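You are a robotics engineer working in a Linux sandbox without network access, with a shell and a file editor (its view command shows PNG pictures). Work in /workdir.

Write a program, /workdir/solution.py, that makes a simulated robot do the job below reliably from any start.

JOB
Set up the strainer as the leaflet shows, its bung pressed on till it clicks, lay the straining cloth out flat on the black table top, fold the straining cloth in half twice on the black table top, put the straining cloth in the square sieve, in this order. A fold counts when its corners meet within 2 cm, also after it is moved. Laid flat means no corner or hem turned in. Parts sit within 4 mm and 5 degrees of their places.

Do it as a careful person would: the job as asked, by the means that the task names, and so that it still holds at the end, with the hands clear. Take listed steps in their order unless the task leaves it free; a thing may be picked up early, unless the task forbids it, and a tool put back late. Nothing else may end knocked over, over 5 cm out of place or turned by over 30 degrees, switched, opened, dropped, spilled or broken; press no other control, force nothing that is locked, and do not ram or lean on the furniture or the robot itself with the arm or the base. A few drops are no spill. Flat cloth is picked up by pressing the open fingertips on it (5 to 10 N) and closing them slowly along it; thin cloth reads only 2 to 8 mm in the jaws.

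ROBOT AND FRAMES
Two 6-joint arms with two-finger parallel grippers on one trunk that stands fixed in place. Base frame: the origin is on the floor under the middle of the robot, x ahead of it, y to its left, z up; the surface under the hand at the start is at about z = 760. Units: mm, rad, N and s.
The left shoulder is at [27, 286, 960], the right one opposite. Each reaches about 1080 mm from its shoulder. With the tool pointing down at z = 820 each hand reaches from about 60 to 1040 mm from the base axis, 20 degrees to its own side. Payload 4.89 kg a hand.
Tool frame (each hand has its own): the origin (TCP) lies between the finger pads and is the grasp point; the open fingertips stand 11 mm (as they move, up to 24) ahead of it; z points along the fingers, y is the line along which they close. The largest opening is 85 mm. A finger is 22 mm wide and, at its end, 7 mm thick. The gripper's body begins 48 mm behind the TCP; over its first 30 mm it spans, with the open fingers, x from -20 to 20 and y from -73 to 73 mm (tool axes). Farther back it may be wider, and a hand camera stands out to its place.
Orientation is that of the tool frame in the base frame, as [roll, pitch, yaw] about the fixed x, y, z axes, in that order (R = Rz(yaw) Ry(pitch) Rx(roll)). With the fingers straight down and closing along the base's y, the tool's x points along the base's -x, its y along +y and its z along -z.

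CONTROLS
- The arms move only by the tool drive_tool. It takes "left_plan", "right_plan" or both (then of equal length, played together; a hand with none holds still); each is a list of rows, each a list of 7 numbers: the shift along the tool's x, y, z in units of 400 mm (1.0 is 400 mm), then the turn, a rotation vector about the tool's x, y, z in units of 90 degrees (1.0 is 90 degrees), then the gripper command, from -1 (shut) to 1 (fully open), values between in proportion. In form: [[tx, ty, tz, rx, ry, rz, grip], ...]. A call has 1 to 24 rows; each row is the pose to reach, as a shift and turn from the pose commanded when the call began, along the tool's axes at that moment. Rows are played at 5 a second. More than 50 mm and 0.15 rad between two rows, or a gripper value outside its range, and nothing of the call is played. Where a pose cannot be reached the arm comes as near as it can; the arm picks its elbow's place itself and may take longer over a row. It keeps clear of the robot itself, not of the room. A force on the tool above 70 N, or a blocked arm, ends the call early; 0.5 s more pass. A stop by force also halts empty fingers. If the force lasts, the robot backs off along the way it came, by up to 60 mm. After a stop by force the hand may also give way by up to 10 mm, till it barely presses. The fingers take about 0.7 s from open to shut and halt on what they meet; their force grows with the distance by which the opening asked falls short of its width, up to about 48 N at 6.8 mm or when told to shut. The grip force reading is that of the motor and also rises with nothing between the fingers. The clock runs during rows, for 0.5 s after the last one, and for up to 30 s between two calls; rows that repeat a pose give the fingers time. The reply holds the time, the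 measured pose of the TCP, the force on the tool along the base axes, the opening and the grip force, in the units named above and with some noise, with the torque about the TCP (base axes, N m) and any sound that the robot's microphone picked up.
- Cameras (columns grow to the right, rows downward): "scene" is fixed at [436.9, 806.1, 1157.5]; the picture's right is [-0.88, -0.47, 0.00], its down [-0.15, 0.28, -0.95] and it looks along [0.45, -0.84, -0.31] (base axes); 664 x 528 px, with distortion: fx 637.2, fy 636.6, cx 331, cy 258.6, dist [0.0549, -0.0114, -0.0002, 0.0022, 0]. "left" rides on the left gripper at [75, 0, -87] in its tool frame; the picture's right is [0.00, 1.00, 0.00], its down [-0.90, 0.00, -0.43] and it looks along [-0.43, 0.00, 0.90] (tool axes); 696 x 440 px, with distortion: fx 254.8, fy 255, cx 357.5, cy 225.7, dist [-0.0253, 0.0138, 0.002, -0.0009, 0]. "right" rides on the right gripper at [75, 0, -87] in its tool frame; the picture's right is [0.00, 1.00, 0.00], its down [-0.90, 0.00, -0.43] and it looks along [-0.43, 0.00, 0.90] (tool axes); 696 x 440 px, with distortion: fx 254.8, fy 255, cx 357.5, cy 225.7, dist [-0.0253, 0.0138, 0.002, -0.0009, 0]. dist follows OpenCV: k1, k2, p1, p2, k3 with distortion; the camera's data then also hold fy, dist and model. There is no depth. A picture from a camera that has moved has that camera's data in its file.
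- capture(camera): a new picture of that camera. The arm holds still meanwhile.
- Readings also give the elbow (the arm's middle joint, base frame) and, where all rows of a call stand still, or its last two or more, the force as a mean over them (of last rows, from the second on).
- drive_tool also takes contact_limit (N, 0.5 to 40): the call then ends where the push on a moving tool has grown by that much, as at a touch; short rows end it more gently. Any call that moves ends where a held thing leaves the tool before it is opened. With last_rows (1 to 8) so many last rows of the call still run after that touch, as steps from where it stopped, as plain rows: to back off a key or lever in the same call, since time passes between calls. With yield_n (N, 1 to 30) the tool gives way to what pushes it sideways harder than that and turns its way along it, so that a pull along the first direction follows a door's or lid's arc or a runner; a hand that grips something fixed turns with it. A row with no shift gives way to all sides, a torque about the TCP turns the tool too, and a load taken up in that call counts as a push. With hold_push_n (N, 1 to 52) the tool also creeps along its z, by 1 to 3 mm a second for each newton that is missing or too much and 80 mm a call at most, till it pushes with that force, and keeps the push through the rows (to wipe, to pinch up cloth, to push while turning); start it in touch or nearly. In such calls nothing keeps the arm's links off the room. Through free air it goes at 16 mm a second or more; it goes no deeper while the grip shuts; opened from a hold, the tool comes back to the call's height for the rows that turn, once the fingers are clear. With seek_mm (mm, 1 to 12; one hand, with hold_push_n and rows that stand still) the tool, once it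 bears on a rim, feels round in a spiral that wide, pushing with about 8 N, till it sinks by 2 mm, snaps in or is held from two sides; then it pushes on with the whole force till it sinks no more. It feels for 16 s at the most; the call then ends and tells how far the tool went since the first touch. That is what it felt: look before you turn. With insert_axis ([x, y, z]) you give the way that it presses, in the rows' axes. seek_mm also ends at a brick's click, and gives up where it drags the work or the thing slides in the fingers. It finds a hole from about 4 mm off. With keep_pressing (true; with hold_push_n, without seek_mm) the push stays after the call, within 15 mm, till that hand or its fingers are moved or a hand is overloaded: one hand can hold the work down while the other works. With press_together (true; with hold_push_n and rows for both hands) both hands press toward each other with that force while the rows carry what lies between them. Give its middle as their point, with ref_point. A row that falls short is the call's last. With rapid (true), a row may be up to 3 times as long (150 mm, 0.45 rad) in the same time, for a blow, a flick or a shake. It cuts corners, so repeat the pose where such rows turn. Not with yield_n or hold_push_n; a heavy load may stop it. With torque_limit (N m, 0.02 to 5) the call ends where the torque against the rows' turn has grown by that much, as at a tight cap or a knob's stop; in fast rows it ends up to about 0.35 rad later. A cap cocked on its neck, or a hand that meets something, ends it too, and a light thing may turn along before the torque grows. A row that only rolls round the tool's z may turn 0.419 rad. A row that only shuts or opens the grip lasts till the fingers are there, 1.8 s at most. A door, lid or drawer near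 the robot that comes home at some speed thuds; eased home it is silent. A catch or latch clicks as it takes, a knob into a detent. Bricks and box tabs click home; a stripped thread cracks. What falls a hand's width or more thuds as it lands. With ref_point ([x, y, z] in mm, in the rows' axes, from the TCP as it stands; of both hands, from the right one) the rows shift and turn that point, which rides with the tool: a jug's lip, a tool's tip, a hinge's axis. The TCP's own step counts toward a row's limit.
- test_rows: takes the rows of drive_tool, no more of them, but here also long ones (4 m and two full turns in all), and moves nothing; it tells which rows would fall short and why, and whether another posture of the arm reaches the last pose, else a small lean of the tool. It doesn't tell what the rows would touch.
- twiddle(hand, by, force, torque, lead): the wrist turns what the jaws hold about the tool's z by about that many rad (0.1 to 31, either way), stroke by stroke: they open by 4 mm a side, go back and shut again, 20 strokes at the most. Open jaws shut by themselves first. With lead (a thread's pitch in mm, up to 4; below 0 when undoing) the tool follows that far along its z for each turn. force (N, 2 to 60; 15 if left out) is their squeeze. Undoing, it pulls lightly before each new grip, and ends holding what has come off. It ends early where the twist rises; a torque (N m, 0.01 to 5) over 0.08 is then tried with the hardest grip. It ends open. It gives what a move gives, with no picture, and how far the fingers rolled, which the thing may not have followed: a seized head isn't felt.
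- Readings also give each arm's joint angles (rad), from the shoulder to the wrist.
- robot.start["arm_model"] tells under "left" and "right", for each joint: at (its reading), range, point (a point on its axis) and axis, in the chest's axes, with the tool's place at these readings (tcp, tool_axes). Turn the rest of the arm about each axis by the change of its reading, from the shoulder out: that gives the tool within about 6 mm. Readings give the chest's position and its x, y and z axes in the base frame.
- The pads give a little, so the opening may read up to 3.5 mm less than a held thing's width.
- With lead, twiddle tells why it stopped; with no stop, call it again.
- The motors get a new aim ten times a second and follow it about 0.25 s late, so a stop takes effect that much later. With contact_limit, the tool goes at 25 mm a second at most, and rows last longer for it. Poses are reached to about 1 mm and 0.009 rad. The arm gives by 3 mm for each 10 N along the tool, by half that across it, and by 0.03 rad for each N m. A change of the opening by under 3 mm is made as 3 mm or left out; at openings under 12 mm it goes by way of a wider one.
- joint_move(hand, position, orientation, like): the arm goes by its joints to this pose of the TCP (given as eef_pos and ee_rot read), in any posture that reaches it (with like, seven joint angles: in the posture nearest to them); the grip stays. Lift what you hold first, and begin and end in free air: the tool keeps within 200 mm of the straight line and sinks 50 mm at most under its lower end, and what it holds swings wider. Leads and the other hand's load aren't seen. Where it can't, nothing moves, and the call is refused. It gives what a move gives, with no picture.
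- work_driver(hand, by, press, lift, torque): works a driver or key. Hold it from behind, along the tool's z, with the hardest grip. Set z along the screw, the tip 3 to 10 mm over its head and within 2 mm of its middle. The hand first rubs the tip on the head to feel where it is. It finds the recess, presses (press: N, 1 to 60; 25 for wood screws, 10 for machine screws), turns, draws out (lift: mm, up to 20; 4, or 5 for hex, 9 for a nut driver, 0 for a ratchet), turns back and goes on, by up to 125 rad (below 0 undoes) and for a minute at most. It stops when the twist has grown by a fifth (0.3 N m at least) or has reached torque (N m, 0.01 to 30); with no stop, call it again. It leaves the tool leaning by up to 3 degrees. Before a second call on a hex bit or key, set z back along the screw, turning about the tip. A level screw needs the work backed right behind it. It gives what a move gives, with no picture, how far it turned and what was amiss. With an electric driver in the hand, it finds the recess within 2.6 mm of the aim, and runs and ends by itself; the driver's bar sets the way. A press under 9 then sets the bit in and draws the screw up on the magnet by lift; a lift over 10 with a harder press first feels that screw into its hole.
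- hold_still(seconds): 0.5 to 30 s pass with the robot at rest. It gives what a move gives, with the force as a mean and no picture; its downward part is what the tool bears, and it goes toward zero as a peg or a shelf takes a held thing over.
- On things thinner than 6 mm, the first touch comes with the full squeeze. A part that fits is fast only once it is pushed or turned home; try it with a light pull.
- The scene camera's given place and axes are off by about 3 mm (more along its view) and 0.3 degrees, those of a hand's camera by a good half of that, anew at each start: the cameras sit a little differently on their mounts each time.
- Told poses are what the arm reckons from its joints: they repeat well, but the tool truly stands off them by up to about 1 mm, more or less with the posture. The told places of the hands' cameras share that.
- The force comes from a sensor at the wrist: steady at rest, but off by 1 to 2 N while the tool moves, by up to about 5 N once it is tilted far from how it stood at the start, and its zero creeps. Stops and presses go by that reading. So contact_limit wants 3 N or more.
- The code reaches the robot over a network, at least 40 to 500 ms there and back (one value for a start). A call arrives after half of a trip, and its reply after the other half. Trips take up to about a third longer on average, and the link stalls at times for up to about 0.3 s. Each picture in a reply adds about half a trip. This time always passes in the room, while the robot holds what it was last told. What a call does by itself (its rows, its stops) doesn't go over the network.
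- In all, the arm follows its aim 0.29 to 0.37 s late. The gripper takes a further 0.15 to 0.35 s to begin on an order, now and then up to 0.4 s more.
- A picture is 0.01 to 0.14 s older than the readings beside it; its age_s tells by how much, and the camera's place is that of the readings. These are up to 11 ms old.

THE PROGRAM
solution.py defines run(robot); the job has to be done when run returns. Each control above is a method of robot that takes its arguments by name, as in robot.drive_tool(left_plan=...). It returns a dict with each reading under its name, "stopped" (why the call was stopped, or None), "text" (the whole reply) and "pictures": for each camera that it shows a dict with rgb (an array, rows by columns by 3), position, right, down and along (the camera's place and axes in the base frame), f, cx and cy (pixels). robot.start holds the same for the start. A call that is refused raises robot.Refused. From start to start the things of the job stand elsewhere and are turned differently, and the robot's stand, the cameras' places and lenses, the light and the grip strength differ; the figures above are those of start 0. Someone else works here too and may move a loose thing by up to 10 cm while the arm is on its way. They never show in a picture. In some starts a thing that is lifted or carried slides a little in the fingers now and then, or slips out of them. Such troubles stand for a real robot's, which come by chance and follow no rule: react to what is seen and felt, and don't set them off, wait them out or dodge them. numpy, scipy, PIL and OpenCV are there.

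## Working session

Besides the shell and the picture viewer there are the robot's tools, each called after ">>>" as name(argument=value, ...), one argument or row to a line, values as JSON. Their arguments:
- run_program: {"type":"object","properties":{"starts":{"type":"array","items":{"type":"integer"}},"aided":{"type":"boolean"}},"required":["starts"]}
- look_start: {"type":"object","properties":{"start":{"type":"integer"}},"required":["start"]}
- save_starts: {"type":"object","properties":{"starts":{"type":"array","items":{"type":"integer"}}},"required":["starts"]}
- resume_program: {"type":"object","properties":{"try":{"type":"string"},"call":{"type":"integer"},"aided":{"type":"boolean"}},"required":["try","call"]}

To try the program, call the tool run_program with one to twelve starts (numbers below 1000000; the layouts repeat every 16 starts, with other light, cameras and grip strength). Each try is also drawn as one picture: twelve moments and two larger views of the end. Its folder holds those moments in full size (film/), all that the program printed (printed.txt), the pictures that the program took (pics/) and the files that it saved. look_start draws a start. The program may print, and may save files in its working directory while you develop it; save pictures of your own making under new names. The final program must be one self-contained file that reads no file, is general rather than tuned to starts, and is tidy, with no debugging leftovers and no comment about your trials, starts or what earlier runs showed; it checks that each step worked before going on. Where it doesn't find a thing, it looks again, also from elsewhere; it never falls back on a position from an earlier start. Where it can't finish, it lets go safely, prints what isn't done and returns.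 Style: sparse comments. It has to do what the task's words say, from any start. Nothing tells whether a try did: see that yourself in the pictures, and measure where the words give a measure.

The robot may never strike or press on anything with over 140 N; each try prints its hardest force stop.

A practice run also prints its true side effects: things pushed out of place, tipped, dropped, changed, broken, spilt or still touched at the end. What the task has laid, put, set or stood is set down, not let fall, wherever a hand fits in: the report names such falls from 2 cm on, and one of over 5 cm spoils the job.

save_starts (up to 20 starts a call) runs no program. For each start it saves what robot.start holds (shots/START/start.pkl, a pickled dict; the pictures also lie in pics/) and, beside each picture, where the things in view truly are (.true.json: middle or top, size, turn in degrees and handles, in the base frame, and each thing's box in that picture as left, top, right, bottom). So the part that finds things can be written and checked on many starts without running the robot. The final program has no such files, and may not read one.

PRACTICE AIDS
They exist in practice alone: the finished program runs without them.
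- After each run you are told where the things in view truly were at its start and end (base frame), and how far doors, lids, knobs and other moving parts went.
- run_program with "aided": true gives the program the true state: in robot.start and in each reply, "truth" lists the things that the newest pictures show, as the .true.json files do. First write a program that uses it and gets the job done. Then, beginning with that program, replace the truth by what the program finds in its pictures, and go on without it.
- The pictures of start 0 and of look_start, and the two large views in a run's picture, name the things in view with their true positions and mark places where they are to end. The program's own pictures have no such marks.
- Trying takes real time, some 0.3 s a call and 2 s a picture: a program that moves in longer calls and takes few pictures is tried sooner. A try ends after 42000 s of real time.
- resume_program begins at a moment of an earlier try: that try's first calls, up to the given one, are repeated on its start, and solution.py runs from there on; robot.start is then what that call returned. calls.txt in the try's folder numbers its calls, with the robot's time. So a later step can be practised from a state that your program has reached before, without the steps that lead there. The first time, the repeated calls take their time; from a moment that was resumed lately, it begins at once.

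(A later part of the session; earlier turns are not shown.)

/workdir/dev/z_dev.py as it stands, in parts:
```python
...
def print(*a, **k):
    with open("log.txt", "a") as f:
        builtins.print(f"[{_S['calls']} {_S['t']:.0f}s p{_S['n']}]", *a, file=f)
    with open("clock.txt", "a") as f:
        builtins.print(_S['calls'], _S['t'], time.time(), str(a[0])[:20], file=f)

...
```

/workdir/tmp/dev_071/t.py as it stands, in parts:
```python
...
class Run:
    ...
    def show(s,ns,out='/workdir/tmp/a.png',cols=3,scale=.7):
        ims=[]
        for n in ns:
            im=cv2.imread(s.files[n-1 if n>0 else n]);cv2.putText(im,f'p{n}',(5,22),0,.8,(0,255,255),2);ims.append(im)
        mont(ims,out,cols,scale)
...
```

```bash
cd /workdir && cat dev/f_strainer.py | sed -n 330,730p
```

```text
        arms.move("left", top - UP * 8, pose[1], step=3.0, contact_limit=6)
        arms.play({"left": [(arms.pos("left"), arms.rot("left"), 0.0)] * 15}, hold_push_n=52)
        log("pressed", arms.pos("left") - top, arms.force("left"))
        arms.move("left", top + UP * 60, step=20.0)

    def fit_bung_step(self):
        if self.sighting is None:
            self.sighting = search_bung(self.look_round(), self.table.grid)
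            if self.sighting is None:
                return False
        near, self.sighting = self.sighting, None
        hand = self.nearer_hand(near)
        centre, axis, view = self.measure_bung(hand, near)
        log("bung", centre, axis, centre - self.pan_point())
        if axis[2] < 0.5:
            self.sighting = self.turn_bung(hand, centre, axis, view)
            return False
        if norm((centre - self.pan_point())[:2]) < 100:
            self.recheck_pan(view)
        if norm((centre - self.pan_point())[:2]) < 5:
            if centre[2] < TABLE + BUNG_SEAT + 4 and (self.clicked() or self.pressed):
                return True
            self.push_bung_home(centre)
            self.pressed = True
        else:
            frames = [(down(h, lean), -2 * lean) for h in np.radians(np.arange(-180, 180, 15)) for lean in (0, 0.15, 0.3)]
            held = self.take_bung(hand, centre, view, frames, 2.0)
            if held is None:
                raise Mishap("no way to reach the bung")
            if hand == "right":
                self.sighting = self.put_bung_down(hand, held, [self.arms.rot(hand)])
                return False
            self.press_bung(held)
        self.sighting = self.pan_point(z=BUNG_SEAT)
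        return False

    # ------------------------------------------------------------ bars

    def seat(self, notch):
        return self.pan_point(0, NOTCHES[notch], NOTCH_FLOOR + BAR_HEIGHT / 2)

    def loose_bars(self, view, z, near=None):
        """The bars in a picture that aren't in their notches."""
        table = self.table
        window = () if near is None else (near[:2] - 280, near[:2] + 280)
        return [b for b in search_bars(view, z, *window)
                if table.grid.value(table.top & (table.leaflet == 0), b)[0]
                and all(norm(view.on_plane(view.project(b[:3]), self.seat(n)[2]) - self.seat(n)) > 25 for n in self.filled)]

    def find_bar(self):
        """A loose bar: where one was last lost, else on the rails, else anywhere."""
        arms, table = self.arms, self.table
        board = table.grid.xy[table.things["board"][0]]
        places = [(board[board[:, 0] < board[:, 0].min() + 200].mean(0), "right", BAR_ON_RAILS)]
        if self.lead is not None:
            places.insert(0, (self.lead, self.nearer_hand(at(self.lead, TABLE)), TABLE + 12))
        self.lead = None
        for place, hand, z in places:
            view = arms.inspect(hand, at(place, z), bearing(at(place, z) - arms.base[hand]) * (z < BAR_ON_RAILS), 340, 70)
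            bars = [b for b in self.loose_bars(view, z, place) if not self.missed(b) and bar_clarity(view, b) > 0.25]
            if bars:
                return min(bars, key=lambda b: b[0] if z == BAR_ON_RAILS else norm(b[:2] - place[:2]))
        self.filled = self.seated_bars()
        if len(self.filled) == 3:
            return None
        bars = [(bar_clarity(v, b) - self.missed(b), b) for v in self.look_round()
                for z in (TABLE + 12, TABLE + 50) for b in self.loose_bars(v, z)]
        return max(bars, key=lambda b: b[0])[1] if bars else None

    def missed(self, bar):
        return sum(norm(bar[:2] - miss[:2]) < 25 for miss in self.misses)

    def measure_bar(self, hand, near):
        """A bar's pose, seen from its side and from above, and whether it lies flat. Other bars go on the map."""
        arms = self.arms
        radial = bearing(near[:3] - arms.base[hand])
        across = radial + wrap(near[3] + np.pi / 2 - radial, np.pi)
        levels = (near[2], TABLE + 8, TABLE + 38, TABLE + 66)
        views = [arms.inspect(hand, near[:3], across, 215, 100)]
        found = next((bars for bars in (self.loose_bars(views[0], z, near) for z in levels) if bars), None)
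        if found is None:
            self.misses.append(near)
            raise Mishap("the bar isn't where it was")
        first, *others = sorted(found, key=lambda b: norm(b[:2] - near[:2]))
        across = radial + wrap(first[3] + np.pi / 2 - radial, np.pi)
        views.append(arms.inspect(hand, first[:3], across, 190, 0))

        def starts():
            yield first
            for z in levels:
                for second in self.loose_bars(views[1], z, first):
                    if abs(wrap(second[3] - first[3], np.pi)) < 0.4 and norm(second[:2] - first[:2]) < 70:
                        yield from (bar_from_ends(views, [first, second]) + [0, 0, 0, 0, k] for k in (0, 0.12, -0.12))

        pose, share = first, 0.0
        for start in starts():
            fit = fit_outline(views, [whiteness(v) for v in views], bar_outline, start, [20, 20, 15, 0.2, 0.2], 3, (12, 6, 3, 2))
            if fit[2] > share and TABLE < fit[0][2] < TABLE + 100:
                pose, _, share = fit
            if share > 0.88:
                break
        log("bar", pose, share)
        if share < 0.45 or share < 0.8 and bar_clarity(views[0], pose) < 0.15:
            self.misses.append(near)
            raise Mishap("the bar can't be made out")
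        if hand == "right" and share > 0.9 and not arms.mount[hand].any() and abs(pose[2] - BAR_ON_RAILS) < 8:
            pose = self.calibrate_on_bar(views, pose, across)
        self.note_bars(others, pose)
        return pose, share > 0.88 and abs(pose[4]) < 0.05

    def note_bars(self, seen, replaced=None):
        """Puts loose bars on the map, in place of those that were noted near a pose."""
        self.strays = [b for b in self.strays if replaced is None or norm(b[:2] - replaced[:2]) > 130] + list(seen)
        taken = [self.table.grid.polygon(square(b, b[3], BAR_LENGTH, BAR_WIDTH)) for b in self.strays]
        height = max([b[2] - TABLE + BAR_HEIGHT / 2 for b in self.strays], default=0.0)
        self.table.things["bars"] = np.any(taken + [np.zeros_like(self.table.top)], axis=0), height

    def calibrate_on_bar(self, views, pose, across):
        """A bar on its rails lies at a known height, which tells how the right camera sits on its hand."""
        radial = bearing(pose[:3] - self.arms.base["right"])
        views = views + [self.arms.inspect("right", pose[:3], across + 1.5 * np.sign(radial - across + 1e-6), 240, 60)]
        start = np.r_[pose[:2], BAR_ON_RAILS, pose[3], 0]
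        fitted, mount, share = fit_outline(views, [whiteness(v) for v in views], bar_outline, start,
                                           [20, 20, 0.3, 0.2, 0.002], 3, (9, 4, 2.5, 2), np.zeros(6))
        log("calibrated", fitted, mount * [1, 1, 1, 1000, 1000, 1000], share)
        if share < 0.85:
            return pose
        self.arms.mount["right"] = mount
        return fitted

    def bar_grips(self, pose):
        """Tool poses on a bar: best a little off its middle, so that the camera sees the nearer head."""
        for flip in (0, np.pi):
            frame = bar_frame(pose) @ turn(UP * flip)
            for lean, roll in ((0, 0), (0.15, 0), (0, 0.35), (0, -0.35)):
                R = frame @ down(0, lean, roll)
                z = tip_length(BAR_WIDTH) * np.cos(lean) + 11 * np.sin(lean) - BAR_HEIGHT / 2 + 1.2 + 14 * abs(roll)
                for x in (30, 55, 85):
                    p = pose[:3] + frame @ [-x - z * np.tan(lean), -z * np.tan(roll), z]
                    yield p, R, -0.06 * x - 4 * lean - 15 * abs(roll), down(0, lean).T, x < 60 and roll == 0

    def take_bar(self, hand, pose, flat):
        """The held bar's middle and axes in the tool's frame, and whether that grip will do for the notches."""
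        grip = (self.best_pose(hand, self.bar_grips(pose), 28, ("board", "pan"))
                or self.best_pose(hand, self.bar_grips(pose), 20, ("board", "pan", "bars")))
        if grip is None:
            self.misses.append(pose)
            raise Mishap("no way to reach the bar")
        p, R, frame, neat = grip
        if flat:
            self.grasp(hand, p, R, 28, 0, (7, 13), lambda view: self.bar_fit(view, pose)[1] > 0.5)
        else:
            self.grasp(hand, p + R[:, 2] * 3, R, 32, 0, (7, 17))
        centre = self.arms.rot(hand).T @ (pose[:3] - self.arms.pos(hand)) * [1, 0, 1]
        self.arms.load[hand] = centre + box_corners(np.linspace(-121, 121, 13), (-10, 10), (-6, 5)) @ frame.T
        self.arms.move(hand, self.arms.pos(hand) + UP * 30, step=15.0)
        return centre, frame, neat and flat

    def bar_fit(self, view, pose):
        """Fits a bar that lies under the camera, starting from where its near head shows."""
        axis = bar_frame(pose)[:, 0] * np.sign(bar_frame(pose)[:, 0] @ view.tool[:, 0])
        xs = BAR_LENGTH / 2 + np.arange(-26, 26.0)
        line = pose[:3] + np.outer(xs, axis) + UP * BAR_HEIGHT / 2
        level = np.log(view.sample(whiteness(view), line) + 20)
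        fall = (level[:-3] - level[3:]) * view.sees(line)[3:]
        if fall.max() < 0.15:
            return pose, 0.0
        start = np.r_[pose[:3] + axis * (xs[np.argmax(fall)] + 1.5 - BAR_LENGTH / 2), pose[3:]]
        pose, _, share = fit_outline([view], [whiteness(view)], bar_outline, start, [4, 4, 3, 0.02, 0.05], 3, (12, 6, 3, 2))
        return pose, share

    def bar_in_hand(self, view, centre, frame):
        """The held bar's middle and axes in the tool's frame, as the picture shows them."""
        p, R = self.arms.pos("left"), self.arms.rot("left")
        axis = R @ frame[:, 0]
        start = np.r_[p + R @ centre, bearing(axis), -np.arcsin(axis[2])]
        pose, share = self.bar_fit(view, start)
        log("in hand", R.T @ (pose[:3] - p) - centre, np.degrees(pose[3:] - start[3:]), share)
        if share < 0.55:
            raise Mishap("the bar has slid in the fingers")
        return R.T @ (pose[:3] - p), R.T @ bar_frame(pose)

    def insert_bar(self, notch, centre, frame):
        """Slides the bar sideways on the rim under a light push till it sinks into its notches."""
        arms = self.arms

        def tool_pose(flip):
            target = turn(UP * (self.pan[2] + flip))
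            R = target @ frame.T
            return self.seat(notch) - R @ centre, R, target

        def ease(flip):
            p, R, _ = tool_pose(flip)
            slack = min(arms.slack("left", p, R), arms.slack("left", p + UP * 130, R))
            return min(slack, 40) - 4 * abs(wrap(heading_of(R) - heading_of(arms.rot("left"))))

        flip, rim = max((0, np.pi), key=ease), PAN_HEIGHT - NOTCH_FLOOR
        p, R, _ = tool_pose(flip)
        arms.travel("left", p + UP * 110, R, step=36.0)
        for along, sweep in ((0, 0), (0, 1.6), (0, -2.6), (1.5, 2.6), (-1.5, -2.6), (0, 4)):
            view = arms.look("left")
            self.recheck_pan(view)
            centre, frame = self.bar_in_hand(view, centre, frame)
            p, R, axes = tool_pose(flip)
            if sweep:
                arms.move("left", p + axes @ [along, 0, rim + 3], R, step=10.0)
                aside = sweep * np.interp(np.arange(24), [0, 3, 8, 18, 23], [0, 0.1, 1, -1, 0])
                arms.play({"left": [(p + axes @ [along, y, rim + 3], R, 0.0) for y in aside]},
                          hold_push_n=3, insert_axis=(R.T @ -UP).tolist())
                log("insert", along, sweep, axes.T @ (arms.pos("left") - p), arms.force("left"), arms.torque("left"))
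                if arms.pos("left")[2] < p[2] + rim - 2:
                    arms.move("left", at(arms.pos("left"), p[2] - 4), step=3.0, contact_limit=7)
                log("  down", axes.T @ (arms.pos("left") - p), arms.force("left"), arms.torque("left"))
                if arms.pos("left")[2] < p[2] + 5:
                    return self.let_go("left", 22, 50)
            arms.move("left", p + UP * (rim + 14), R, step=25.0)
        raise Mishap("the bar doesn't go into its notches")

    def seated_bars(self):
        """Which notches hold a bar, going by two pictures of the pan."""
        radial = bearing(self.pan_point() - self.arms.base["left"])
        across = radial + wrap(self.pan[2] + np.pi / 2 - radial, np.pi)
        views = [self.arms.inspect("left", self.pan_point(z=PAN_HEIGHT), across, 260, ahead) for ahead in (100, 10)]
        self.recheck_pan(views[1])
        seated = set()
        for notch in range(3):
            start = np.r_[self.seat(notch), self.pan[2], 0]
            pose, _, share = fit_outline(views, [whiteness(v) for v in views], bar_outline, start,
                                         [3, 3, 5, 0.02, 0.05], 3, (4, 2.5, 2))
            log("seated?", notch, pose - start, share)
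            if share > 0.55 and norm(pose[:3] - start[:3]) < 4.5 and abs(pose[4]) < 0.03:
                seated.add(notch)
        return seated

    def fit_bars_step(self):
        arms = self.arms
        if len(self.filled) == 3:
            self.filled = self.seated_bars()
            return len(self.filled) == 3
        near, self.sighting = self.find_bar() if self.sighting is None else self.sighting, None
        if near is None:
            return False
        hand = self.nearer_hand(near, 800)
        self.lead = near
        centre, frame, neat = self.take_bar(hand, *self.measure_bar(hand, near))
        if hand == "left" and neat:
            notch = min(set(range(3)) - self.filled)
            self.insert_bar(notch, centre, frame)
            self.filled.add(notch)
            self.lead = None
            return False
        side = np.sign(wrap(bearing(arms.rot(hand) @ frame[:, 0])))
        spot, yaw = self.free_spot(np.array([BAR_LENGTH, 70]), side * np.radians([90, 70, 110, 45, 20]))
        # Let go aslant, a bar that may be on its side comes to lie flat.
        R = turn(UP * yaw) @ turn([0 if neat else -0.7 * side, 0, 0]) @ frame.T
        self.set_down(hand, at(spot, TABLE + (BAR_HEIGHT / 2 if neat else 16)) - R @ centre, R, 28 if neat else 19)
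        self.sighting = np.r_[spot, TABLE + BAR_HEIGHT / 2, yaw, 0]
        self.note_bars([self.sighting])
        return False

    # ------------------------------------------------------------ sieve

    def measure_sieve(self, hand, near):
        arms = self.arms
        radial = bearing(near[:3] - arms.base[hand])
        views = [arms.inspect(hand, near[:3], radial, 300, 90)]
        found = search_sieve(views, self.table.grid)
        if found is None:
            raise Mishap("the sieve isn't where it was")
        if norm(found[:2] - near[:2]) > 25:
            near = found
        views.append(arms.inspect(hand, near[:3], radial + 0.8, 240, 10))
        pose, _, share = fit_outline(views, [greenness(v) for v in views], sieve_outline, near,
                                     [20, 20, 15, 0.2, 0.1, 0.1], 2, (16, 8, 4, 2.5))
        log("sieve", pose, share)
        if share < 0.6:
            raise Mishap("the sieve can't be made out")
        self.mark_sieve(pose)
        return pose

    def sieve_grips(self, pose):
        """Tool poses on the middle of each wall, with the sieve's axes seen from that wall."""
        for wall in range(4):
            frame = sieve_frame(pose) @ turn(UP * wall * np.pi / 2)
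            for heading in (np.pi / 2, -np.pi / 2):
                p = pose[:3] + frame @ [SIEVE_SIDE / 2 - SIEVE_WALL / 2, 0, tip_length(0) - SIEVE_BITE]
                yield p, frame @ down(heading), frame

    def take_sieve(self, hand, pose):
        """Grips the wall from which the sieve can be brought to its next place."""
        options = []
        self.relay = self.free_spot(np.full(2, SIEVE_SIDE + 10), np.radians([0, 15, -15, 30, -30, 45]), ("sieve",))
        for p, R, frame in self.sieve_grips(pose):
            held = R.T @ (pose[:3] - p), R.T @ frame
            ahead = self.sieve_target(hand, *held)
            if ahead is not None:
                swing = abs(wrap(heading_of(R) - heading_of(ahead[1])))
                options.append((p, R, ahead[2] - 0.15 * swing + (p[2] - pose[2]) / 20, held))
        grip = self.best_pose(hand, options, 30, ("sieve", "board", "pan", "walls"))
        if grip is None:
            return None
        p, R, (centre, frame) = grip

        def still_there(view):
            now, _, share = fit_outline([view], [greenness(view)], sieve_outline, pose, [3, 3, 3, 0.02, 0.02, 0.02], 2, (9, 4, 2.5))
            log("still", now - pose, share)
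            return share > 0.7

        self.grasp(hand, p, R, 30, 0, (0.4, 8), still_there)
        centre = centre + R.T @ (p - self.arms.pos(hand)) * [1, 0, 1]
        edge = np.linspace(-105, 105, 8)
        self.arms.load[hand] = centre + box_corners(edge, edge, (-SIEVE_HEIGHT - 6, 0)) @ frame.T
        del self.table.things["sieve"]
        self.arms.move(hand, self.arms.pos(hand) + UP * 35, step=12.0)
        return centre, frame

    def sieve_target(self, hand, centre, frame):
        """The best tool pose, and its merit, for setting the sieve down: in the pan, or where the left hand gets at it."""
        arms = self.arms
        if hand == "left":
            place, yaw = self.pan_point(z=NOTCH_FLOOR + BAR_HEIGHT + SIEVE_HEIGHT), self.pan[2]
        else:
            place, yaw = at(self.relay[0], TABLE + SIEVE_HEIGHT), self.relay[1]
        heights, points = self.table.heights(("pan", "walls", "sieve", "cloth"), 12), gripper_points(30)
        options = []
        for k in range(4):
            R = turn(UP * (yaw + k * np.pi / 2)) @ frame.T
            p = place - R @ centre
            slack = min(arms.slack(hand, p, R), arms.slack(hand, p + UP * 110, R))
            if slack > 0 and arms.clearance(p, R, points, heights) > 0:
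                options.append((p, R, min(slack, 60) / 60 - norm((p - arms.base[hand])[:2]) / 1000))
        return max(options, key=lambda o: o[2]) if options else None

    def insert_sieve(self, centre, frame):
        """Lowers the sieve where it goes deepest: it may have sagged in the fingers."""
        arms = self.arms
        p, R, _ = self.sieve_target("left", centre, frame)
        arms.travel("left", p + UP * 60 + unit(at(R @ centre, 0)) * 36, R, step=30.0)
        view = arms.look("left")
        view.clear[morph(view.tint(1) > 0.09, cv2.MORPH_DILATE, 6)] = 0
        self.recheck_pan(view)
        p, R, _ = self.sieve_target("left", centre, frame)
        above = PAN_HEIGHT - NOTCH_FLOOR - BAR_HEIGHT + 22

        def lower(nudge):
            q = p + R @ [*nudge, 0]
            arms.move_all({"left": [(at(arms.pos("left"), max(arms.pos("left")[2], p[2] + above)),), (q + UP * above, R)]}, 20.0)
            arms.move("left", q - UP * 4, R, step=3.0, contact_limit=5)
            log("insert", nudge, arms.pos("left") - q, arms.force("left"), arms.torque("left"))
            return arms.pos("left")[2] - p[2]

        stops = {}
        for nudge in ((0, 0), (4, 0), (-4, 0), (0, 4), (0, -4)):
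            stops[nudge] = lower(nudge)
            if stops[nudge] < 4:
                break
        else:
            lower(min(stops, key=lambda nudge: stops[nudge] + 0.5 * norm(nudge)))
        self.let_go("left", 18, 50)

    def fit_sieve_step(self):
        if self.sighting is None:
            self.sighting = search_sieve(self.look_round(), self.table.grid)
            if self.sighting is None:
                return False
        near, self.sighting = self.sighting, None
        hand = self.nearer_hand(near, 800)
        pose = self.measure_sieve(hand, near)
        place = self.pan_point(z=NOTCH_FLOOR + BAR_HEIGHT + SIEVE_HEIGHT)
        log("sieve off", pose[:3] - place, np.degrees(wrap(pose[3] - self.pan[2], np.pi / 2)))
        if norm(pose[:2] - place[:2]) < 3.0 and abs(pose[2] - place[2]) < 3.5 and norm(pose[4:6]) < 0.025:
            self.sieve = pose
            return True
        held = self.take_sieve(hand, pose)
        if held is None:
            raise Mishap("no way to reach the sieve")
        if hand == "left":
            self.insert_sieve(*held)
            self.sighting = np.r_[place, self.pan[2], 0, 0]
        else:
            p, R, _ = self.sieve_target(hand, *held)
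            self.set_down(hand, p, R, 30)
            self.sighting = np.r_[p + R @ held[0], self.relay[1], 0, 0]
        self.mark_sieve(self.sighting)
        return False

    def do_bung(self):
        self.persist("the survey", self.survey, 3)
        self.sighting = search_bung(self.first_views, self.table.grid)
        self.persist("the bung", self.fit_bung_step, 12)

    def do_bars(self):
        self.persist("the bars", self.fit_bars_step, 26)
        self.table.things.pop("bars", None)

    def do_sieve(self):
        self.sighting = search_sieve(self.first_views, self.table.grid)
        self.persist("the sieve", self.fit_sieve_step, 14)
```

```bash
cd /workdir && cat dev/c_parts.py
```

```text
# ---------------------------------------------------------------- the parts in pictures

def square_outline(side, along):
    """Points on the four sides of a square about the origin, and their outward directions."""
    sides = [toward(k * np.pi / 2) for k in range(4)]
    points = [d * side / 2 + np.outer(along, np.cross(UP, d)) for d in sides]
    return np.vstack(points), np.repeat(sides, len(along), axis=0)


def pan_outline(pose, view=None):
    """pose: x, y, yaw. The bars run along the pan's x."""
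    along = np.r_[-104:-80:4, -59:-10:4, 11:60:4, 84:105:4]
    points, outward = square_outline(PAN_SIDE, along)
    R = turn(UP * pose[2])
    return at(pose, TABLE + PAN_HEIGHT) + points @ R.T, outward @ R.T


def sieve_frame(pose):
    return turn([pose[4], pose[5], 0]) @ turn(UP * pose[3])


def sieve_outline(pose, view=None):
    """pose: the middle of the rim, yaw, two tilts."""
    points, outward = square_outline(SIEVE_SIDE, np.arange(-88, 89, 5.5))
    R = sieve_frame(pose)
    points, outward = pose[:3] + points @ R.T, outward @ R.T
    if view is not None:
        points -= np.outer(((view.pos - points) * outward).sum(1) > 0, R[:, 2] * SIEVE_HEIGHT)
    return points, outward


def search_pan(views):
    """The pan's place and its yaw up to a quarter turn: a square of edges at the height of its rim."""
    grid = Grid((200, -500), (1200, 800), 2.0)
    plane = grid.plane(TABLE + PAN_HEIGHT)
    slopes, foreign = [], np.zeros(grid.shape, np.float32)
    for view in views:
        flat, seen = np.log(view.sample(view.grey, plane) + 20), view.sees(plane)
        seen = morph(seen, cv2.MORPH_ERODE, 2)
        slopes.append([cv2.Sobel(flat, cv2.CV_32F, *d, ksize=3) * seen / 8 for d in ((0, 1), (1, 0))] + [seen])
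        coloured = np.maximum(view.tint(1), view.tint(2)) > 0.12
        foreign = np.maximum(foreign, view.sample(coloured.astype(np.float32), plane) * seen)
    weight = np.maximum(sum(s[2].astype(np.float32) for s in slopes), 1.5)
    plain = cv2.blur(foreign, (90, 90)) < 0.04
    half, size = PAN_SIDE / 2 / grid.step, 171
    best = (0.0, None)
    for yaw in np.radians(np.arange(0, 90, 2.0)):
        sides = []
        for k in range(4):
            d = toward(yaw + k * np.pi / 2)[:2]
            fall = sum(np.clip(-(gx * d[0] + gy * d[1]), 0, 0.08) for gx, gy, _ in slopes) / weight
            ends = size // 2 + half * (d + np.outer([-0.95, 0.95], [-d[1], d[0]]))
            kernel = np.zeros((size, size), np.float32)
            cv2.line(kernel, *(tuple(int(round(16 * c)) for c in e[::-1]) for e in ends), 1.0, 1, shift=4)
            sides.append(cv2.filter2D(cv2.dilate(fall.astype(np.float32), disc(1)), -1, kernel / kernel.sum()))
        score = (np.mean(sides, 0) + np.min(sides, 0)) * plain
        cell = np.unravel_index(np.argmax(score), grid.shape)
        if score[cell] > best[0]:
            best = score[cell], np.r_[grid.place(cell), yaw]
    return best[1] if best[0] > 0.06 else None


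def notch_evidence(views, pose):
    """How much more the rim is broken at the notches' places on the pan's x walls than on its y walls."""
    score = np.zeros(2)
    offsets = np.arange(-14, 14.1, 1.0)
    for view in views:
        for k in range(4):
            d = toward(pose[2] + k * np.pi / 2)
            for notch in NOTCHES:
                rim = at(pose, TABLE + PAN_HEIGHT) + d * (PAN_SIDE / 2 - 1.5)
                rim = rim + np.outer(notch + offsets, np.cross(UP, d))
                if view.sees(rim).all():
                    level = np.log(view.sample(view.grey, rim) + 10)
                    gap = level[np.abs(offsets) < 5].mean()
                    score[k % 2] += np.clip(min(level[:5].mean(), level[-5:].mean()) - gap, -0.3, 0.3)
    return score[0] - score[1]


def bar_frame(pose):
    return turn(UP * pose[3]) @ turn([0, pose[4], 0])


def bar_outline(pose, view):
    """pose: the middle, yaw, pitch."""
    half = BAR_LENGTH / 2
    points, outward = [], []
    for s in (-1, 1):
        edge = [([x, s * BAR_WIDTH / 2], [0, s]) for x in np.arange(-102, 103, 4.0)]
        edge += [([s * half, y], [s, 0]) for y in np.arange(-7, 7.1, 1.4)]
        edge += [([e * (half - x), s * HEAD_WIDTH / 2], [0, s]) for x in (3, 4, 5) for e in (-1, 1)]
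        points += [[*p, BAR_HEIGHT / 2] for p, _ in edge]
        outward += [[*d, 0] for _, d in edge]
    R = bar_frame(pose)
    points, outward = pose[:3] + np.array(points) @ R.T, np.array(outward) @ R.T
    points -= np.outer(((view.pos - points) * outward).sum(1) > 0, R[:, 2] * BAR_HEIGHT)
    return points, outward


def whiteness(view):
    return view.colour.min(2)


def greenness(view):
    return view.colour @ np.float32([-0.5, 1, -0.5])


def bar_clarity(view, pose):
    """How white a streak is, and how far it stands out from what lies beside it and beyond its ends."""
    level, frame = np.log(whiteness(view) + 20), bar_frame(pose)

    def lightest(xs, ys):
        points = pose[:3] + box_corners(xs, ys, (0,)) @ frame.T
        return np.where(view.sees(points), view.sample(level, points), 0).reshape(len(xs), -1).max(1)

    xs = np.arange(-110, 111, 10.0)
    shaft, beside = lightest(xs, (-3, 0, 3)), lightest(xs, (-17, 17))
    if (shaft > 0).sum() < 10:
        return 0.0
    own = np.median(shaft[shaft > 0])
    stands_out = min(np.percentile((shaft - beside)[shaft > 0], 25), own - lightest((-142, 142), (-3, 0, 3)).max())
    return stands_out + min(own - np.percentile(level[view.clear > 0], 99), 0)


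def search_bars(view, z, low=(200, -750), high=(1150, 750)):
    """Places and yaws of bar-sized white streaks."""
    grid = Grid(low, high, 2.0)
    plane = grid.plane(z)
    seen = view.sees(plane)
    level = cv2.GaussianBlur(np.log(view.sample(whiteness(view), plane) + 20), (0, 0), 1.0)

    def shifted(image, d):
        M = np.float32([[1, 0, -d[1] / grid.step], [0, 1, -d[0] / grid.step]])
        return cv2.warpAffine(image, M, image.shape[::-1], borderMode=cv2.BORDER_REPLICATE)

    seen = seen & (view.sample(np.maximum(view.tint(1), view.tint(2)), plane) < 0.07)
    best, yaws = np.zeros(grid.shape, np.float32), np.zeros(grid.shape)
    for yaw in np.radians(np.arange(0, 180, 2.0)):
        d, n = toward(yaw)[:2], toward(yaw + np.pi / 2)[:2]
        ridge = np.clip(level - np.maximum(shifted(level, n * 15), shifted(level, -n * 15)), 0, 0.4) * seen
        kernel = np.zeros((121, 121), np.float32)
        ends = 60 + np.outer([-1, 1], d) * (BAR_LENGTH / 2 - 2) / grid.step
        cv2.line(kernel, *(tuple(int(round(16 * c)) for c in e[::-1]) for e in ends), 1.0, 1, shift=4)
        score = cv2.filter2D(ridge.astype(np.float32), -1, kernel / kernel.sum())
        beyond = np.maximum(*(shifted(ridge.astype(np.float32), s * d * (BAR_LENGTH / 2 + 22)) for s in (-1, 1)))
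        score -= 0.8 * beyond
        yaws[score > best] = yaw
        best = np.maximum(best, score)
    found = []
    while best.max() > 0.2 and len(found) < 8:
        cell = np.unravel_index(np.argmax(best), grid.shape)
        found.append(np.r_[grid.place(cell), z, yaws[cell], 0.0])
        best[grid.polygon(square(found[-1], yaws[cell], 2 * BAR_LENGTH, 36))] = 0
    return [bar for bar in found if bar_clarity(view, bar) > -0.05]


def streak_ends(view, pose):
    """The rays to the two ends of the white streak through pose."""
    level, frame, xs = np.log(whiteness(view) + 20), bar_frame(pose), np.arange(0, 230, 1.5)
    lines = [pose[:3] + box_corners(s * xs, (-4, 0, 4), (0,)) @ frame.T for s in (-1, 1)]
    levels = [view.sample(level, line).reshape(-1, 3).max(1) for line in lines]
    own = np.median([along[xs < 70] for along in levels])
    ends = [line[1 + 3 * np.argmax(np.cumsum(np.clip(along - own + 0.17, -0.17, 0.1)))] for line, along in zip(lines, levels)]
    return view.rays(view.project(ends))


def bar_from_ends(views, poses):
    """Where a bar is, at whatever height and slope, from its streaks in several pictures."""
    rays = [streak_ends(v, np.r_[p[:3], poses[0][3] + wrap(p[3] - poses[0][3], np.pi), 0]) for v, p in zip(views, poses)]
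    ends = []
    for k in range(2):
        across = [np.eye(3) - np.outer(r[k], r[k]) for r in rays]
        ends.append(np.linalg.lstsq(sum(across), sum(A @ v.pos for A, v in zip(across, views)), rcond=None)[0])
    axis = unit(ends[1] - ends[0])
    return np.r_[np.mean(ends, 0) - UP * BAR_HEIGHT / 2, bearing(axis), -np.arcsin(axis[2])]


def common_mask(views, masks, grid, z, least=2):
    """Where on the plane z every picture that sees the place shows the mask."""
    plane = grid.plane(z)
    seen = np.array([v.sees(plane) for v in views])
    hit = np.array([v.sample(m.astype(np.uint8) * 255, plane) > 127 for v, m in zip(views, masks)])
    return (hit | ~seen).all(0) & (seen.sum(0) >= min(least, len(views)))


def search_bung(views, grid):
    masks = [morph(v.tint(0) > 0.33, cv2.MORPH_DILATE, 2) for v in views]
    for least in (2, 1):
        for z in (TABLE + 14, TABLE + 40, TABLE + 70):
            found = blobs(common_mask(views, masks, grid, z, least), 330 / grid.step ** 2)
            found = [b for b in found if b.sum() < 3000 / grid.step ** 2]
            if found:
                return at(grid.xy[found[0]].mean(0), z)
    return None


def red_blob(view, near):
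    """The whole outline, in pixels, of the bung-sized red thing nearest to a place."""
    size = view.K[0, 0] * BUNG_SIZE / ((near - view.pos) @ view.axes[2])
    best = None
    for blob in blobs(view.tint(0) > 0.3, 0.4 * size ** 2):
        px = np.argwhere(blob)[:, ::-1]
        off = norm(px.mean(0) - view.project(near)) / size
        if off < 5.5 and view.clear[blob].min() > 0 and (best is None or off < best[0]):
            best = off, cv2.convexHull(px.astype(np.float32))[:, 0]
    return None if best is None else best[1]


def fit_bung(views, near):
    """The bung's middle and axis from its outlines; the axis points to its closed end."""
    outlines = [red_blob(v, near) for v in views]
    if any(o is None for o in outlines):
        return None
    angles = np.linspace(0, 2 * np.pi, 36, endpoint=False)
    fan = np.c_[np.cos(angles), np.sin(angles)]

    def misses(centre, axis, grow):
        a = unit(np.cross(axis, [0.3, 0.5, 0.81]))
        ring = fan @ [a, np.cross(axis, a)] * BUNG_SIZE / 2
        ends = [ring + axis * h for h in (-BUNG_SIZE / 2, BUNG_SIZE / 2 - 2)] + [0.85 * ring + axis * BUNG_SIZE / 2]
        hull = centre + np.vstack(ends)
        return np.concatenate([(v.project(hull) @ fan.T).max(0) + grow - (o @ fan.T).max(0)
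                               for v, o in zip(views, outlines)])

    guess = views[-1].on_plane(outlines[-1].mean(0), near[2])
    fits = [least_squares(lambda x: np.r_[misses(x[:3], UP, x[3]), x[3]], np.r_[guess, 0], loss="soft_l1")]
    for yaw in np.arange(4) * np.pi / 4:
        fits.append(least_squares(lambda x: np.r_[misses(x[:3], toward(x[4]), x[3]), x[3]],
                                  np.r_[guess, 0, yaw], loss="soft_l1"))
    x = min(fits, key=lambda f: f.cost * (1 if len(f.x) == 4 else 1.5)).x
    return x[:3], UP.copy() if len(x) == 4 else toward(x[4])


def shows_hole(view, centre, axis):
    """Whether the bung's end along axis is its open one."""
    a = unit(np.cross(axis, [0.3, 0.5, 0.81]))
    angles = np.linspace(0, 2 * np.pi, 16, endpoint=False)
    ring = np.c_[np.cos(angles), np.sin(angles)] @ [a, np.cross(axis, a)]
    face = centre + axis * BUNG_SIZE / 2
    inner, outer = (np.mean(view.sample(view.colour[..., 0].copy(), face + ring * r)) for r in (3.0, 8.5))
    return inner < 0.8 * outer


def search_sieve(views, grid):
    masks = [morph(v.tint(1) > 0.09, cv2.MORPH_CLOSE, 4) for v in views]
    for z in (TABLE + 30, TABLE + 70):
        for blob in blobs(common_mask(views, masks, grid, z, 1), 22000 / grid.step ** 2):
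            (x, y), size, angle = cv2.minAreaRect(grid.xy[blob].astype(np.float32))
            if 150 < min(size) and max(size) < 290:
                return np.array([x, y, z + 12, np.radians(angle), 0, 0])
    return None


def cloth_mask(view, zone):
    """The pixels of light, sharply outlined stuff within zone; gleams on the table have soft outlines."""
    zone = zone & (view.clear > 0)
    level = np.log(cv2.GaussianBlur(view.grey, (0, 0), 0.8) + 10)
    smooth = cv2.GaussianBlur(view.colour, (0, 0), 2.0)
    warmth = (smooth[..., :2].mean(2) - smooth[..., 2]) / (smooth.mean(2) + 10)
    coloured = np.max([view.tint(0) - 0.12, view.tint(1), view.tint(2)], axis=0) > 0.1
    zone &= ~morph(coloured, cv2.MORPH_DILATE, 2)
    if zone.sum() < 500:
        return np.zeros_like(zone)
    dark = zone & (level <= np.percentile(level[zone], 30))
    score = level - np.median(level[dark]) + 7 * np.clip(warmth - np.median(warmth[dark]), -0.1, 0.1)
    score = ndimage.median_filter(score, 3)
    slope = np.hypot(cv2.Sobel(level, cv2.CV_32F, 1, 0), cv2.Sobel(level, cv2.CV_32F, 0, 1)) / 8
    top = np.percentile(score[zone], 99)
    seeds = np.zeros(zone.shape, np.int32)
    seeds[~zone | morph(score < 0.3 * top, cv2.MORPH_ERODE, 1)] = 1
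    seeds[morph(zone & (score > 0.68 * top), cv2.MORPH_ERODE, 1)] = 2
    relief = np.clip(level * 80 - 250, 0, 255).astype(np.uint8)
    mask = cv2.watershed(cv2.merge([relief] * 3), seeds) != 1
    mask &= zone
    keep = np.zeros_like(mask)
    sharp = cv2.dilate(slope, disc(2))
    for blob in blobs(ndimage.binary_fill_holes(mask), 150):
        rim = blob & ~morph(blob, cv2.MORPH_ERODE, 1) & morph(zone, cv2.MORPH_ERODE, 3)
        if rim.sum() > 20 and np.median(sharp[rim]) > 0.08:
            keep |= blob
    return keep
```

```bash
cd /workdir && dev/py <<'E'
r=Run('071_start49')
last=None
for n,m in enumerate(r.meta):
    t={x['name']:x for x in (m['truth'] or []) if 'centre' in x and x['name'] in('straining pan','square sieve')}
    cur={k:(np.round(v['centre']).tolist(),[round(y) for kk,y in v.items() if 'turn' in kk or 'yaw' in kk]) for k,v in t.items()}
    if cur!=last and len(cur)==2 and n>44: print(n+1,m['call'],m['tag'],cur); last=cur
r.show([45,46,83,84,85,87],cols=3,scale=.75)
E
grep -v "^\[.*truth" runs/071_start49/log.txt | sed -n 46,128p | grep -v corners | cut -c1-170 | head -90
```

```text
46 153 None {'straining pan': ([667.0, 469.0, 790.0], [-141]), 'square sieve': ([669.0, 469.0, 827.0], [-51])}
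53 194 see {'straining pan': ([671.0, 480.0, 790.0], [-138]), 'square sieve': ([672.0, 483.0, 827.0], [-48])}
87 410 None {'straining pan': ([671.0, 480.0, 790.0], [-138]), 'square sieve': ([667.0, 479.0, 827.0], [-48])}
94 425 None {'straining pan': ([670.0, 480.0, 790.0], [-138]), 'square sieve': ([667.0, 479.0, 827.0], [-48])}
114 468 None {'straining pan': ([670.0, 480.0, 790.0], [-138]), 'square sieve': ([665.0, 480.0, 828.0], [-48])}
115 473 None {'straining pan': ([670.0, 480.0, 790.0], [-138]), 'square sieve': ([665.0, 480.0, 827.0], [-48])}
[153 300s p46] ASSEMBLED
[156 304s p48] quad [[671.0, 12.0], [760.0, 140.0], [630.0, 208.0], [544.0, 137.0]] [156. 147. 111. 178.] [4. 0. 4. 8.] 56.5 0.278 0.0
[156 304s p48] ACT bulge st0 0
[157 304s p48] plan [0] [('left', array([579., 142.]), 0.0), ('right', array([679.,  39.]), 0.0)]
[162 326s p48] pinched [('left', 2.0), ('right', 3.3)]
[164 337s p48] span 228.9757744939736
[165 337s p49] lay [377. 109.] [-1.  0.] 1 0
[175 356s p51] quad [[350.0, -0.0], [525.0, -64.0], [448.0, 221.0], [345.0, 231.0]] [186. 295. 104. 231.] [ 2. 19.  3.  5.] 37.1 0.357 0.0
[175 356s p51] ACT pair st0 1
[176 356s p51] plan [0] [('right', array([489., -34.]), 0.0), ('left', array([435., 195.]), 0.0)]
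[181 368s p51] pinched [('right', 2.0), ('left', 2.3)]
[183 380s p51] span 296.72668330516865
[184 380s p52] lay [628. 109.] [1. 0.] 1 0
[195 406s p54] quad [[392.0, 97.0], [640.0, -96.0], [662.0, 251.0], [530.0, 304.0]] [314. 348. 142. 249.] [ 1. 19.  1.  2.] 34.0 0.664 0.0
[195 406s p54] ACT pair st0 2
[196 406s p54] plan [0] [('left', array([419.,  90.]), 0.0), ('right', array([612., -58.]), 0.0)]
[201 420s p54] pinched [('left', 2.0), ('right', 2.0)]
[204 431s p54] span 219.96763936868746
[205 431s p55] lay [377. 109.] [-1.  0.] 1 0
[215 451s p57] quad [[371.0, -56.0], [631.0, -55.0], [662.0, 229.0], [351.0, 262.0]] [260. 286. 313. 318.] [6. 1. 8. 4.] 27.8 0.907 0.0
[215 451s p57] ACT pair st0 2
[216 451s p57] plan [0] [('right', array([396., -35.]), 0.0), ('left', array([609., -39.]), 0.0)]
[221 464s p57] pinched [('right', 2.0), ('left', 2.0)]
[224 476s p57] span 212.0948238292265
[225 476s p58] lay [628. 109.] [1. 0.] 1 0
[237 508s p60] quad [[327.0, -51.0], [641.0, -69.0], [653.0, 244.0], [346.0, 259.0]] [315. 313. 307. 311.] [3. 4. 6. 4.] 6.7 1.002 0.0
[237 508s p60] ACT fold 1
[238 508s p60] plan [0] [('right', array([485., -38.]), 0.0), ('left', array([498., 230.]), 0.0)]
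[243 523s p60] pinched [('right', 2.0), ('left', 2.0)]
[245 529s p60] span 271.26118420914366
[246 529s p61] lay [464. 109.] [-1.  0.] 1 0
[255 545s p63] quad [[448.0, -49.0], [609.0, -49.0], [610.0, 264.0], [450.0, 268.0]] [161. 313. 160. 317.] [2. 4. 2. 2.] 3.4 0.517 0.0
[255 545s p63] ACT fold 2
[256 545s p63] plan [0] [('right', array([587., 108.]), 0.0), ('left', array([471., 109.]), 0.0)]
[262 568s p63] pinched [('right', 2.6), ('left', 2.0)]
[265 576s p63] the cloth: the fingers didn't get hold of the cloth
[273 588s p65] quad [[442.0, -43.0], [602.0, -48.0], [620.0, 245.0], [463.0, 260.0]] [159. 293. 158. 304.] [3. 2. 3. 1.] 13.1 0.497 0.0
[273 588s p65] ACT pair st0 2
[274 588s p65] plan [0] [('right', array([585., -20.]), 0.0), ('left', array([601., 219.]), 0.0)]
[279 601s p65] pinched [('right', 2.0), ('left', 1.7)]
[281 611s p65] span 231.47227513367193
[282 611s p66] lay [628. 109.] [1. 0.] 1 0
[293 638s p68] quad [[514.0, -62.0], [652.0, -38.0], [636.0, 264.0], [494.0, 255.0]] [140. 302. 143. 317.] [ 3.  5. 10.  0.] 14.0 0.474 0.0
[293 638s p68] ACT pair st1 2
[294 638s p68] plan [0] [('left', array([495., 225.]), 0.0), ('right', array([510., -31.]), 0.0)]
[299 650s p68] pinched [('left', 1.7), ('right', 1.7)]
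[301 659s p68] span 239.78274885834412
[302 659s p69] lay [377. 109.] [-1.  0.] 1 0
[312 677s p71] quad [[369.0, -48.0], [521.0, -51.0], [531.0, 251.0], [372.0, 269.0]] [151. 302. 160. 316.] [5. 2. 7. 3.] 6.9 0.489 0.0
[312 677s p71] ACT pair st2 2
[313 677s p71] plan [0] [('right', array([521., -22.]), 0.0), ('left', array([529., 214.]), 0.0)]
[318 690s p71] pinched [('right', 1.7), ('left', 1.3)]
[320 698s p71] span 214.98482568452638
[321 698s p72] lay [628. 109.] [1. 0.] 1 0
[332 725s p74] quad [[315.0, -40.0], [629.0, -50.0], [632.0, 263.0], [319.0, 269.0]] [314. 313. 313. 309.] [1. 4. 7. 1.] 5.7 1.009 0.0
[332 725s p74] ACT smooth
[333 725s p74] plan [0] [('right', array([338., -18.]), 0.0), ('left', array([609., 241.]), 0.0)]
[339 737s p74] plan [0] [('right', array([606., -27.]), 0.0), ('left', array([341., 246.]), 0.0)]
[347 750s p76] quad [[313.0, -43.0], [632.0, -51.0], [634.0, 264.0], [317.0, 272.0]] [319. 315. 317. 316.] [1. 2. 7. 2.] 6.5 1.023 0.0
[347 750s p76] ACT fold 1
[348 750s p76] plan [0] [('right', array([472., -25.]), 0.0), ('left', array([475., 246.]), 0.0)]
[353 776s p76] pinched [('right', 2.3), ('left', 2.0)]
[355 782s p76] span 272.8622385225129
[356 782s p77] lay [470. 112.] [-1.  0.] 1 0
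[365 798s p79] quad [[454.0, -47.0], [616.0, -47.0], [615.0, 271.0], [456.0, 270.0]] [162. 318. 159. 318.] [4. 4. 4. 2.] 3.4 0.514 0.0
[365 798s p79] ACT fold 2
[366 798s p79] plan [0] [('right', array([594., 112.]), 0.0), ('left', array([477., 111.]), 0.0)]
[372 818s p79] pinched [('right', 2.6), ('left', 2.3)]
[375 826s p79] the cloth: the fingers didn't get hold of the cloth
[383 838s p81] quad [[453.0, -46.0], [613.0, -48.0], [626.0, 266.0], [475.0, 269.0]] [160. 314. 150. 316.] [ 2.  3. 10.  1.] 9.4 0.507 0.0
[383 838s p81] ACT fold 2
[384 838s p81] plan [0] [('right', array([597., 109.]), 0.0), ('left', array([486., 111.]), 0.0)]
[390 862s p81] pinched [('right', 2.6), ('left', 2.6)]
[392 870s p81] span 101.38274691383097
[393 870s p82] lay [437.  61.] [-1.  0.] 1 0
[404 892s p84] sieve [694.5  480.52 812.52   0.74   0.01   0.01] 0.7964601769911505
```

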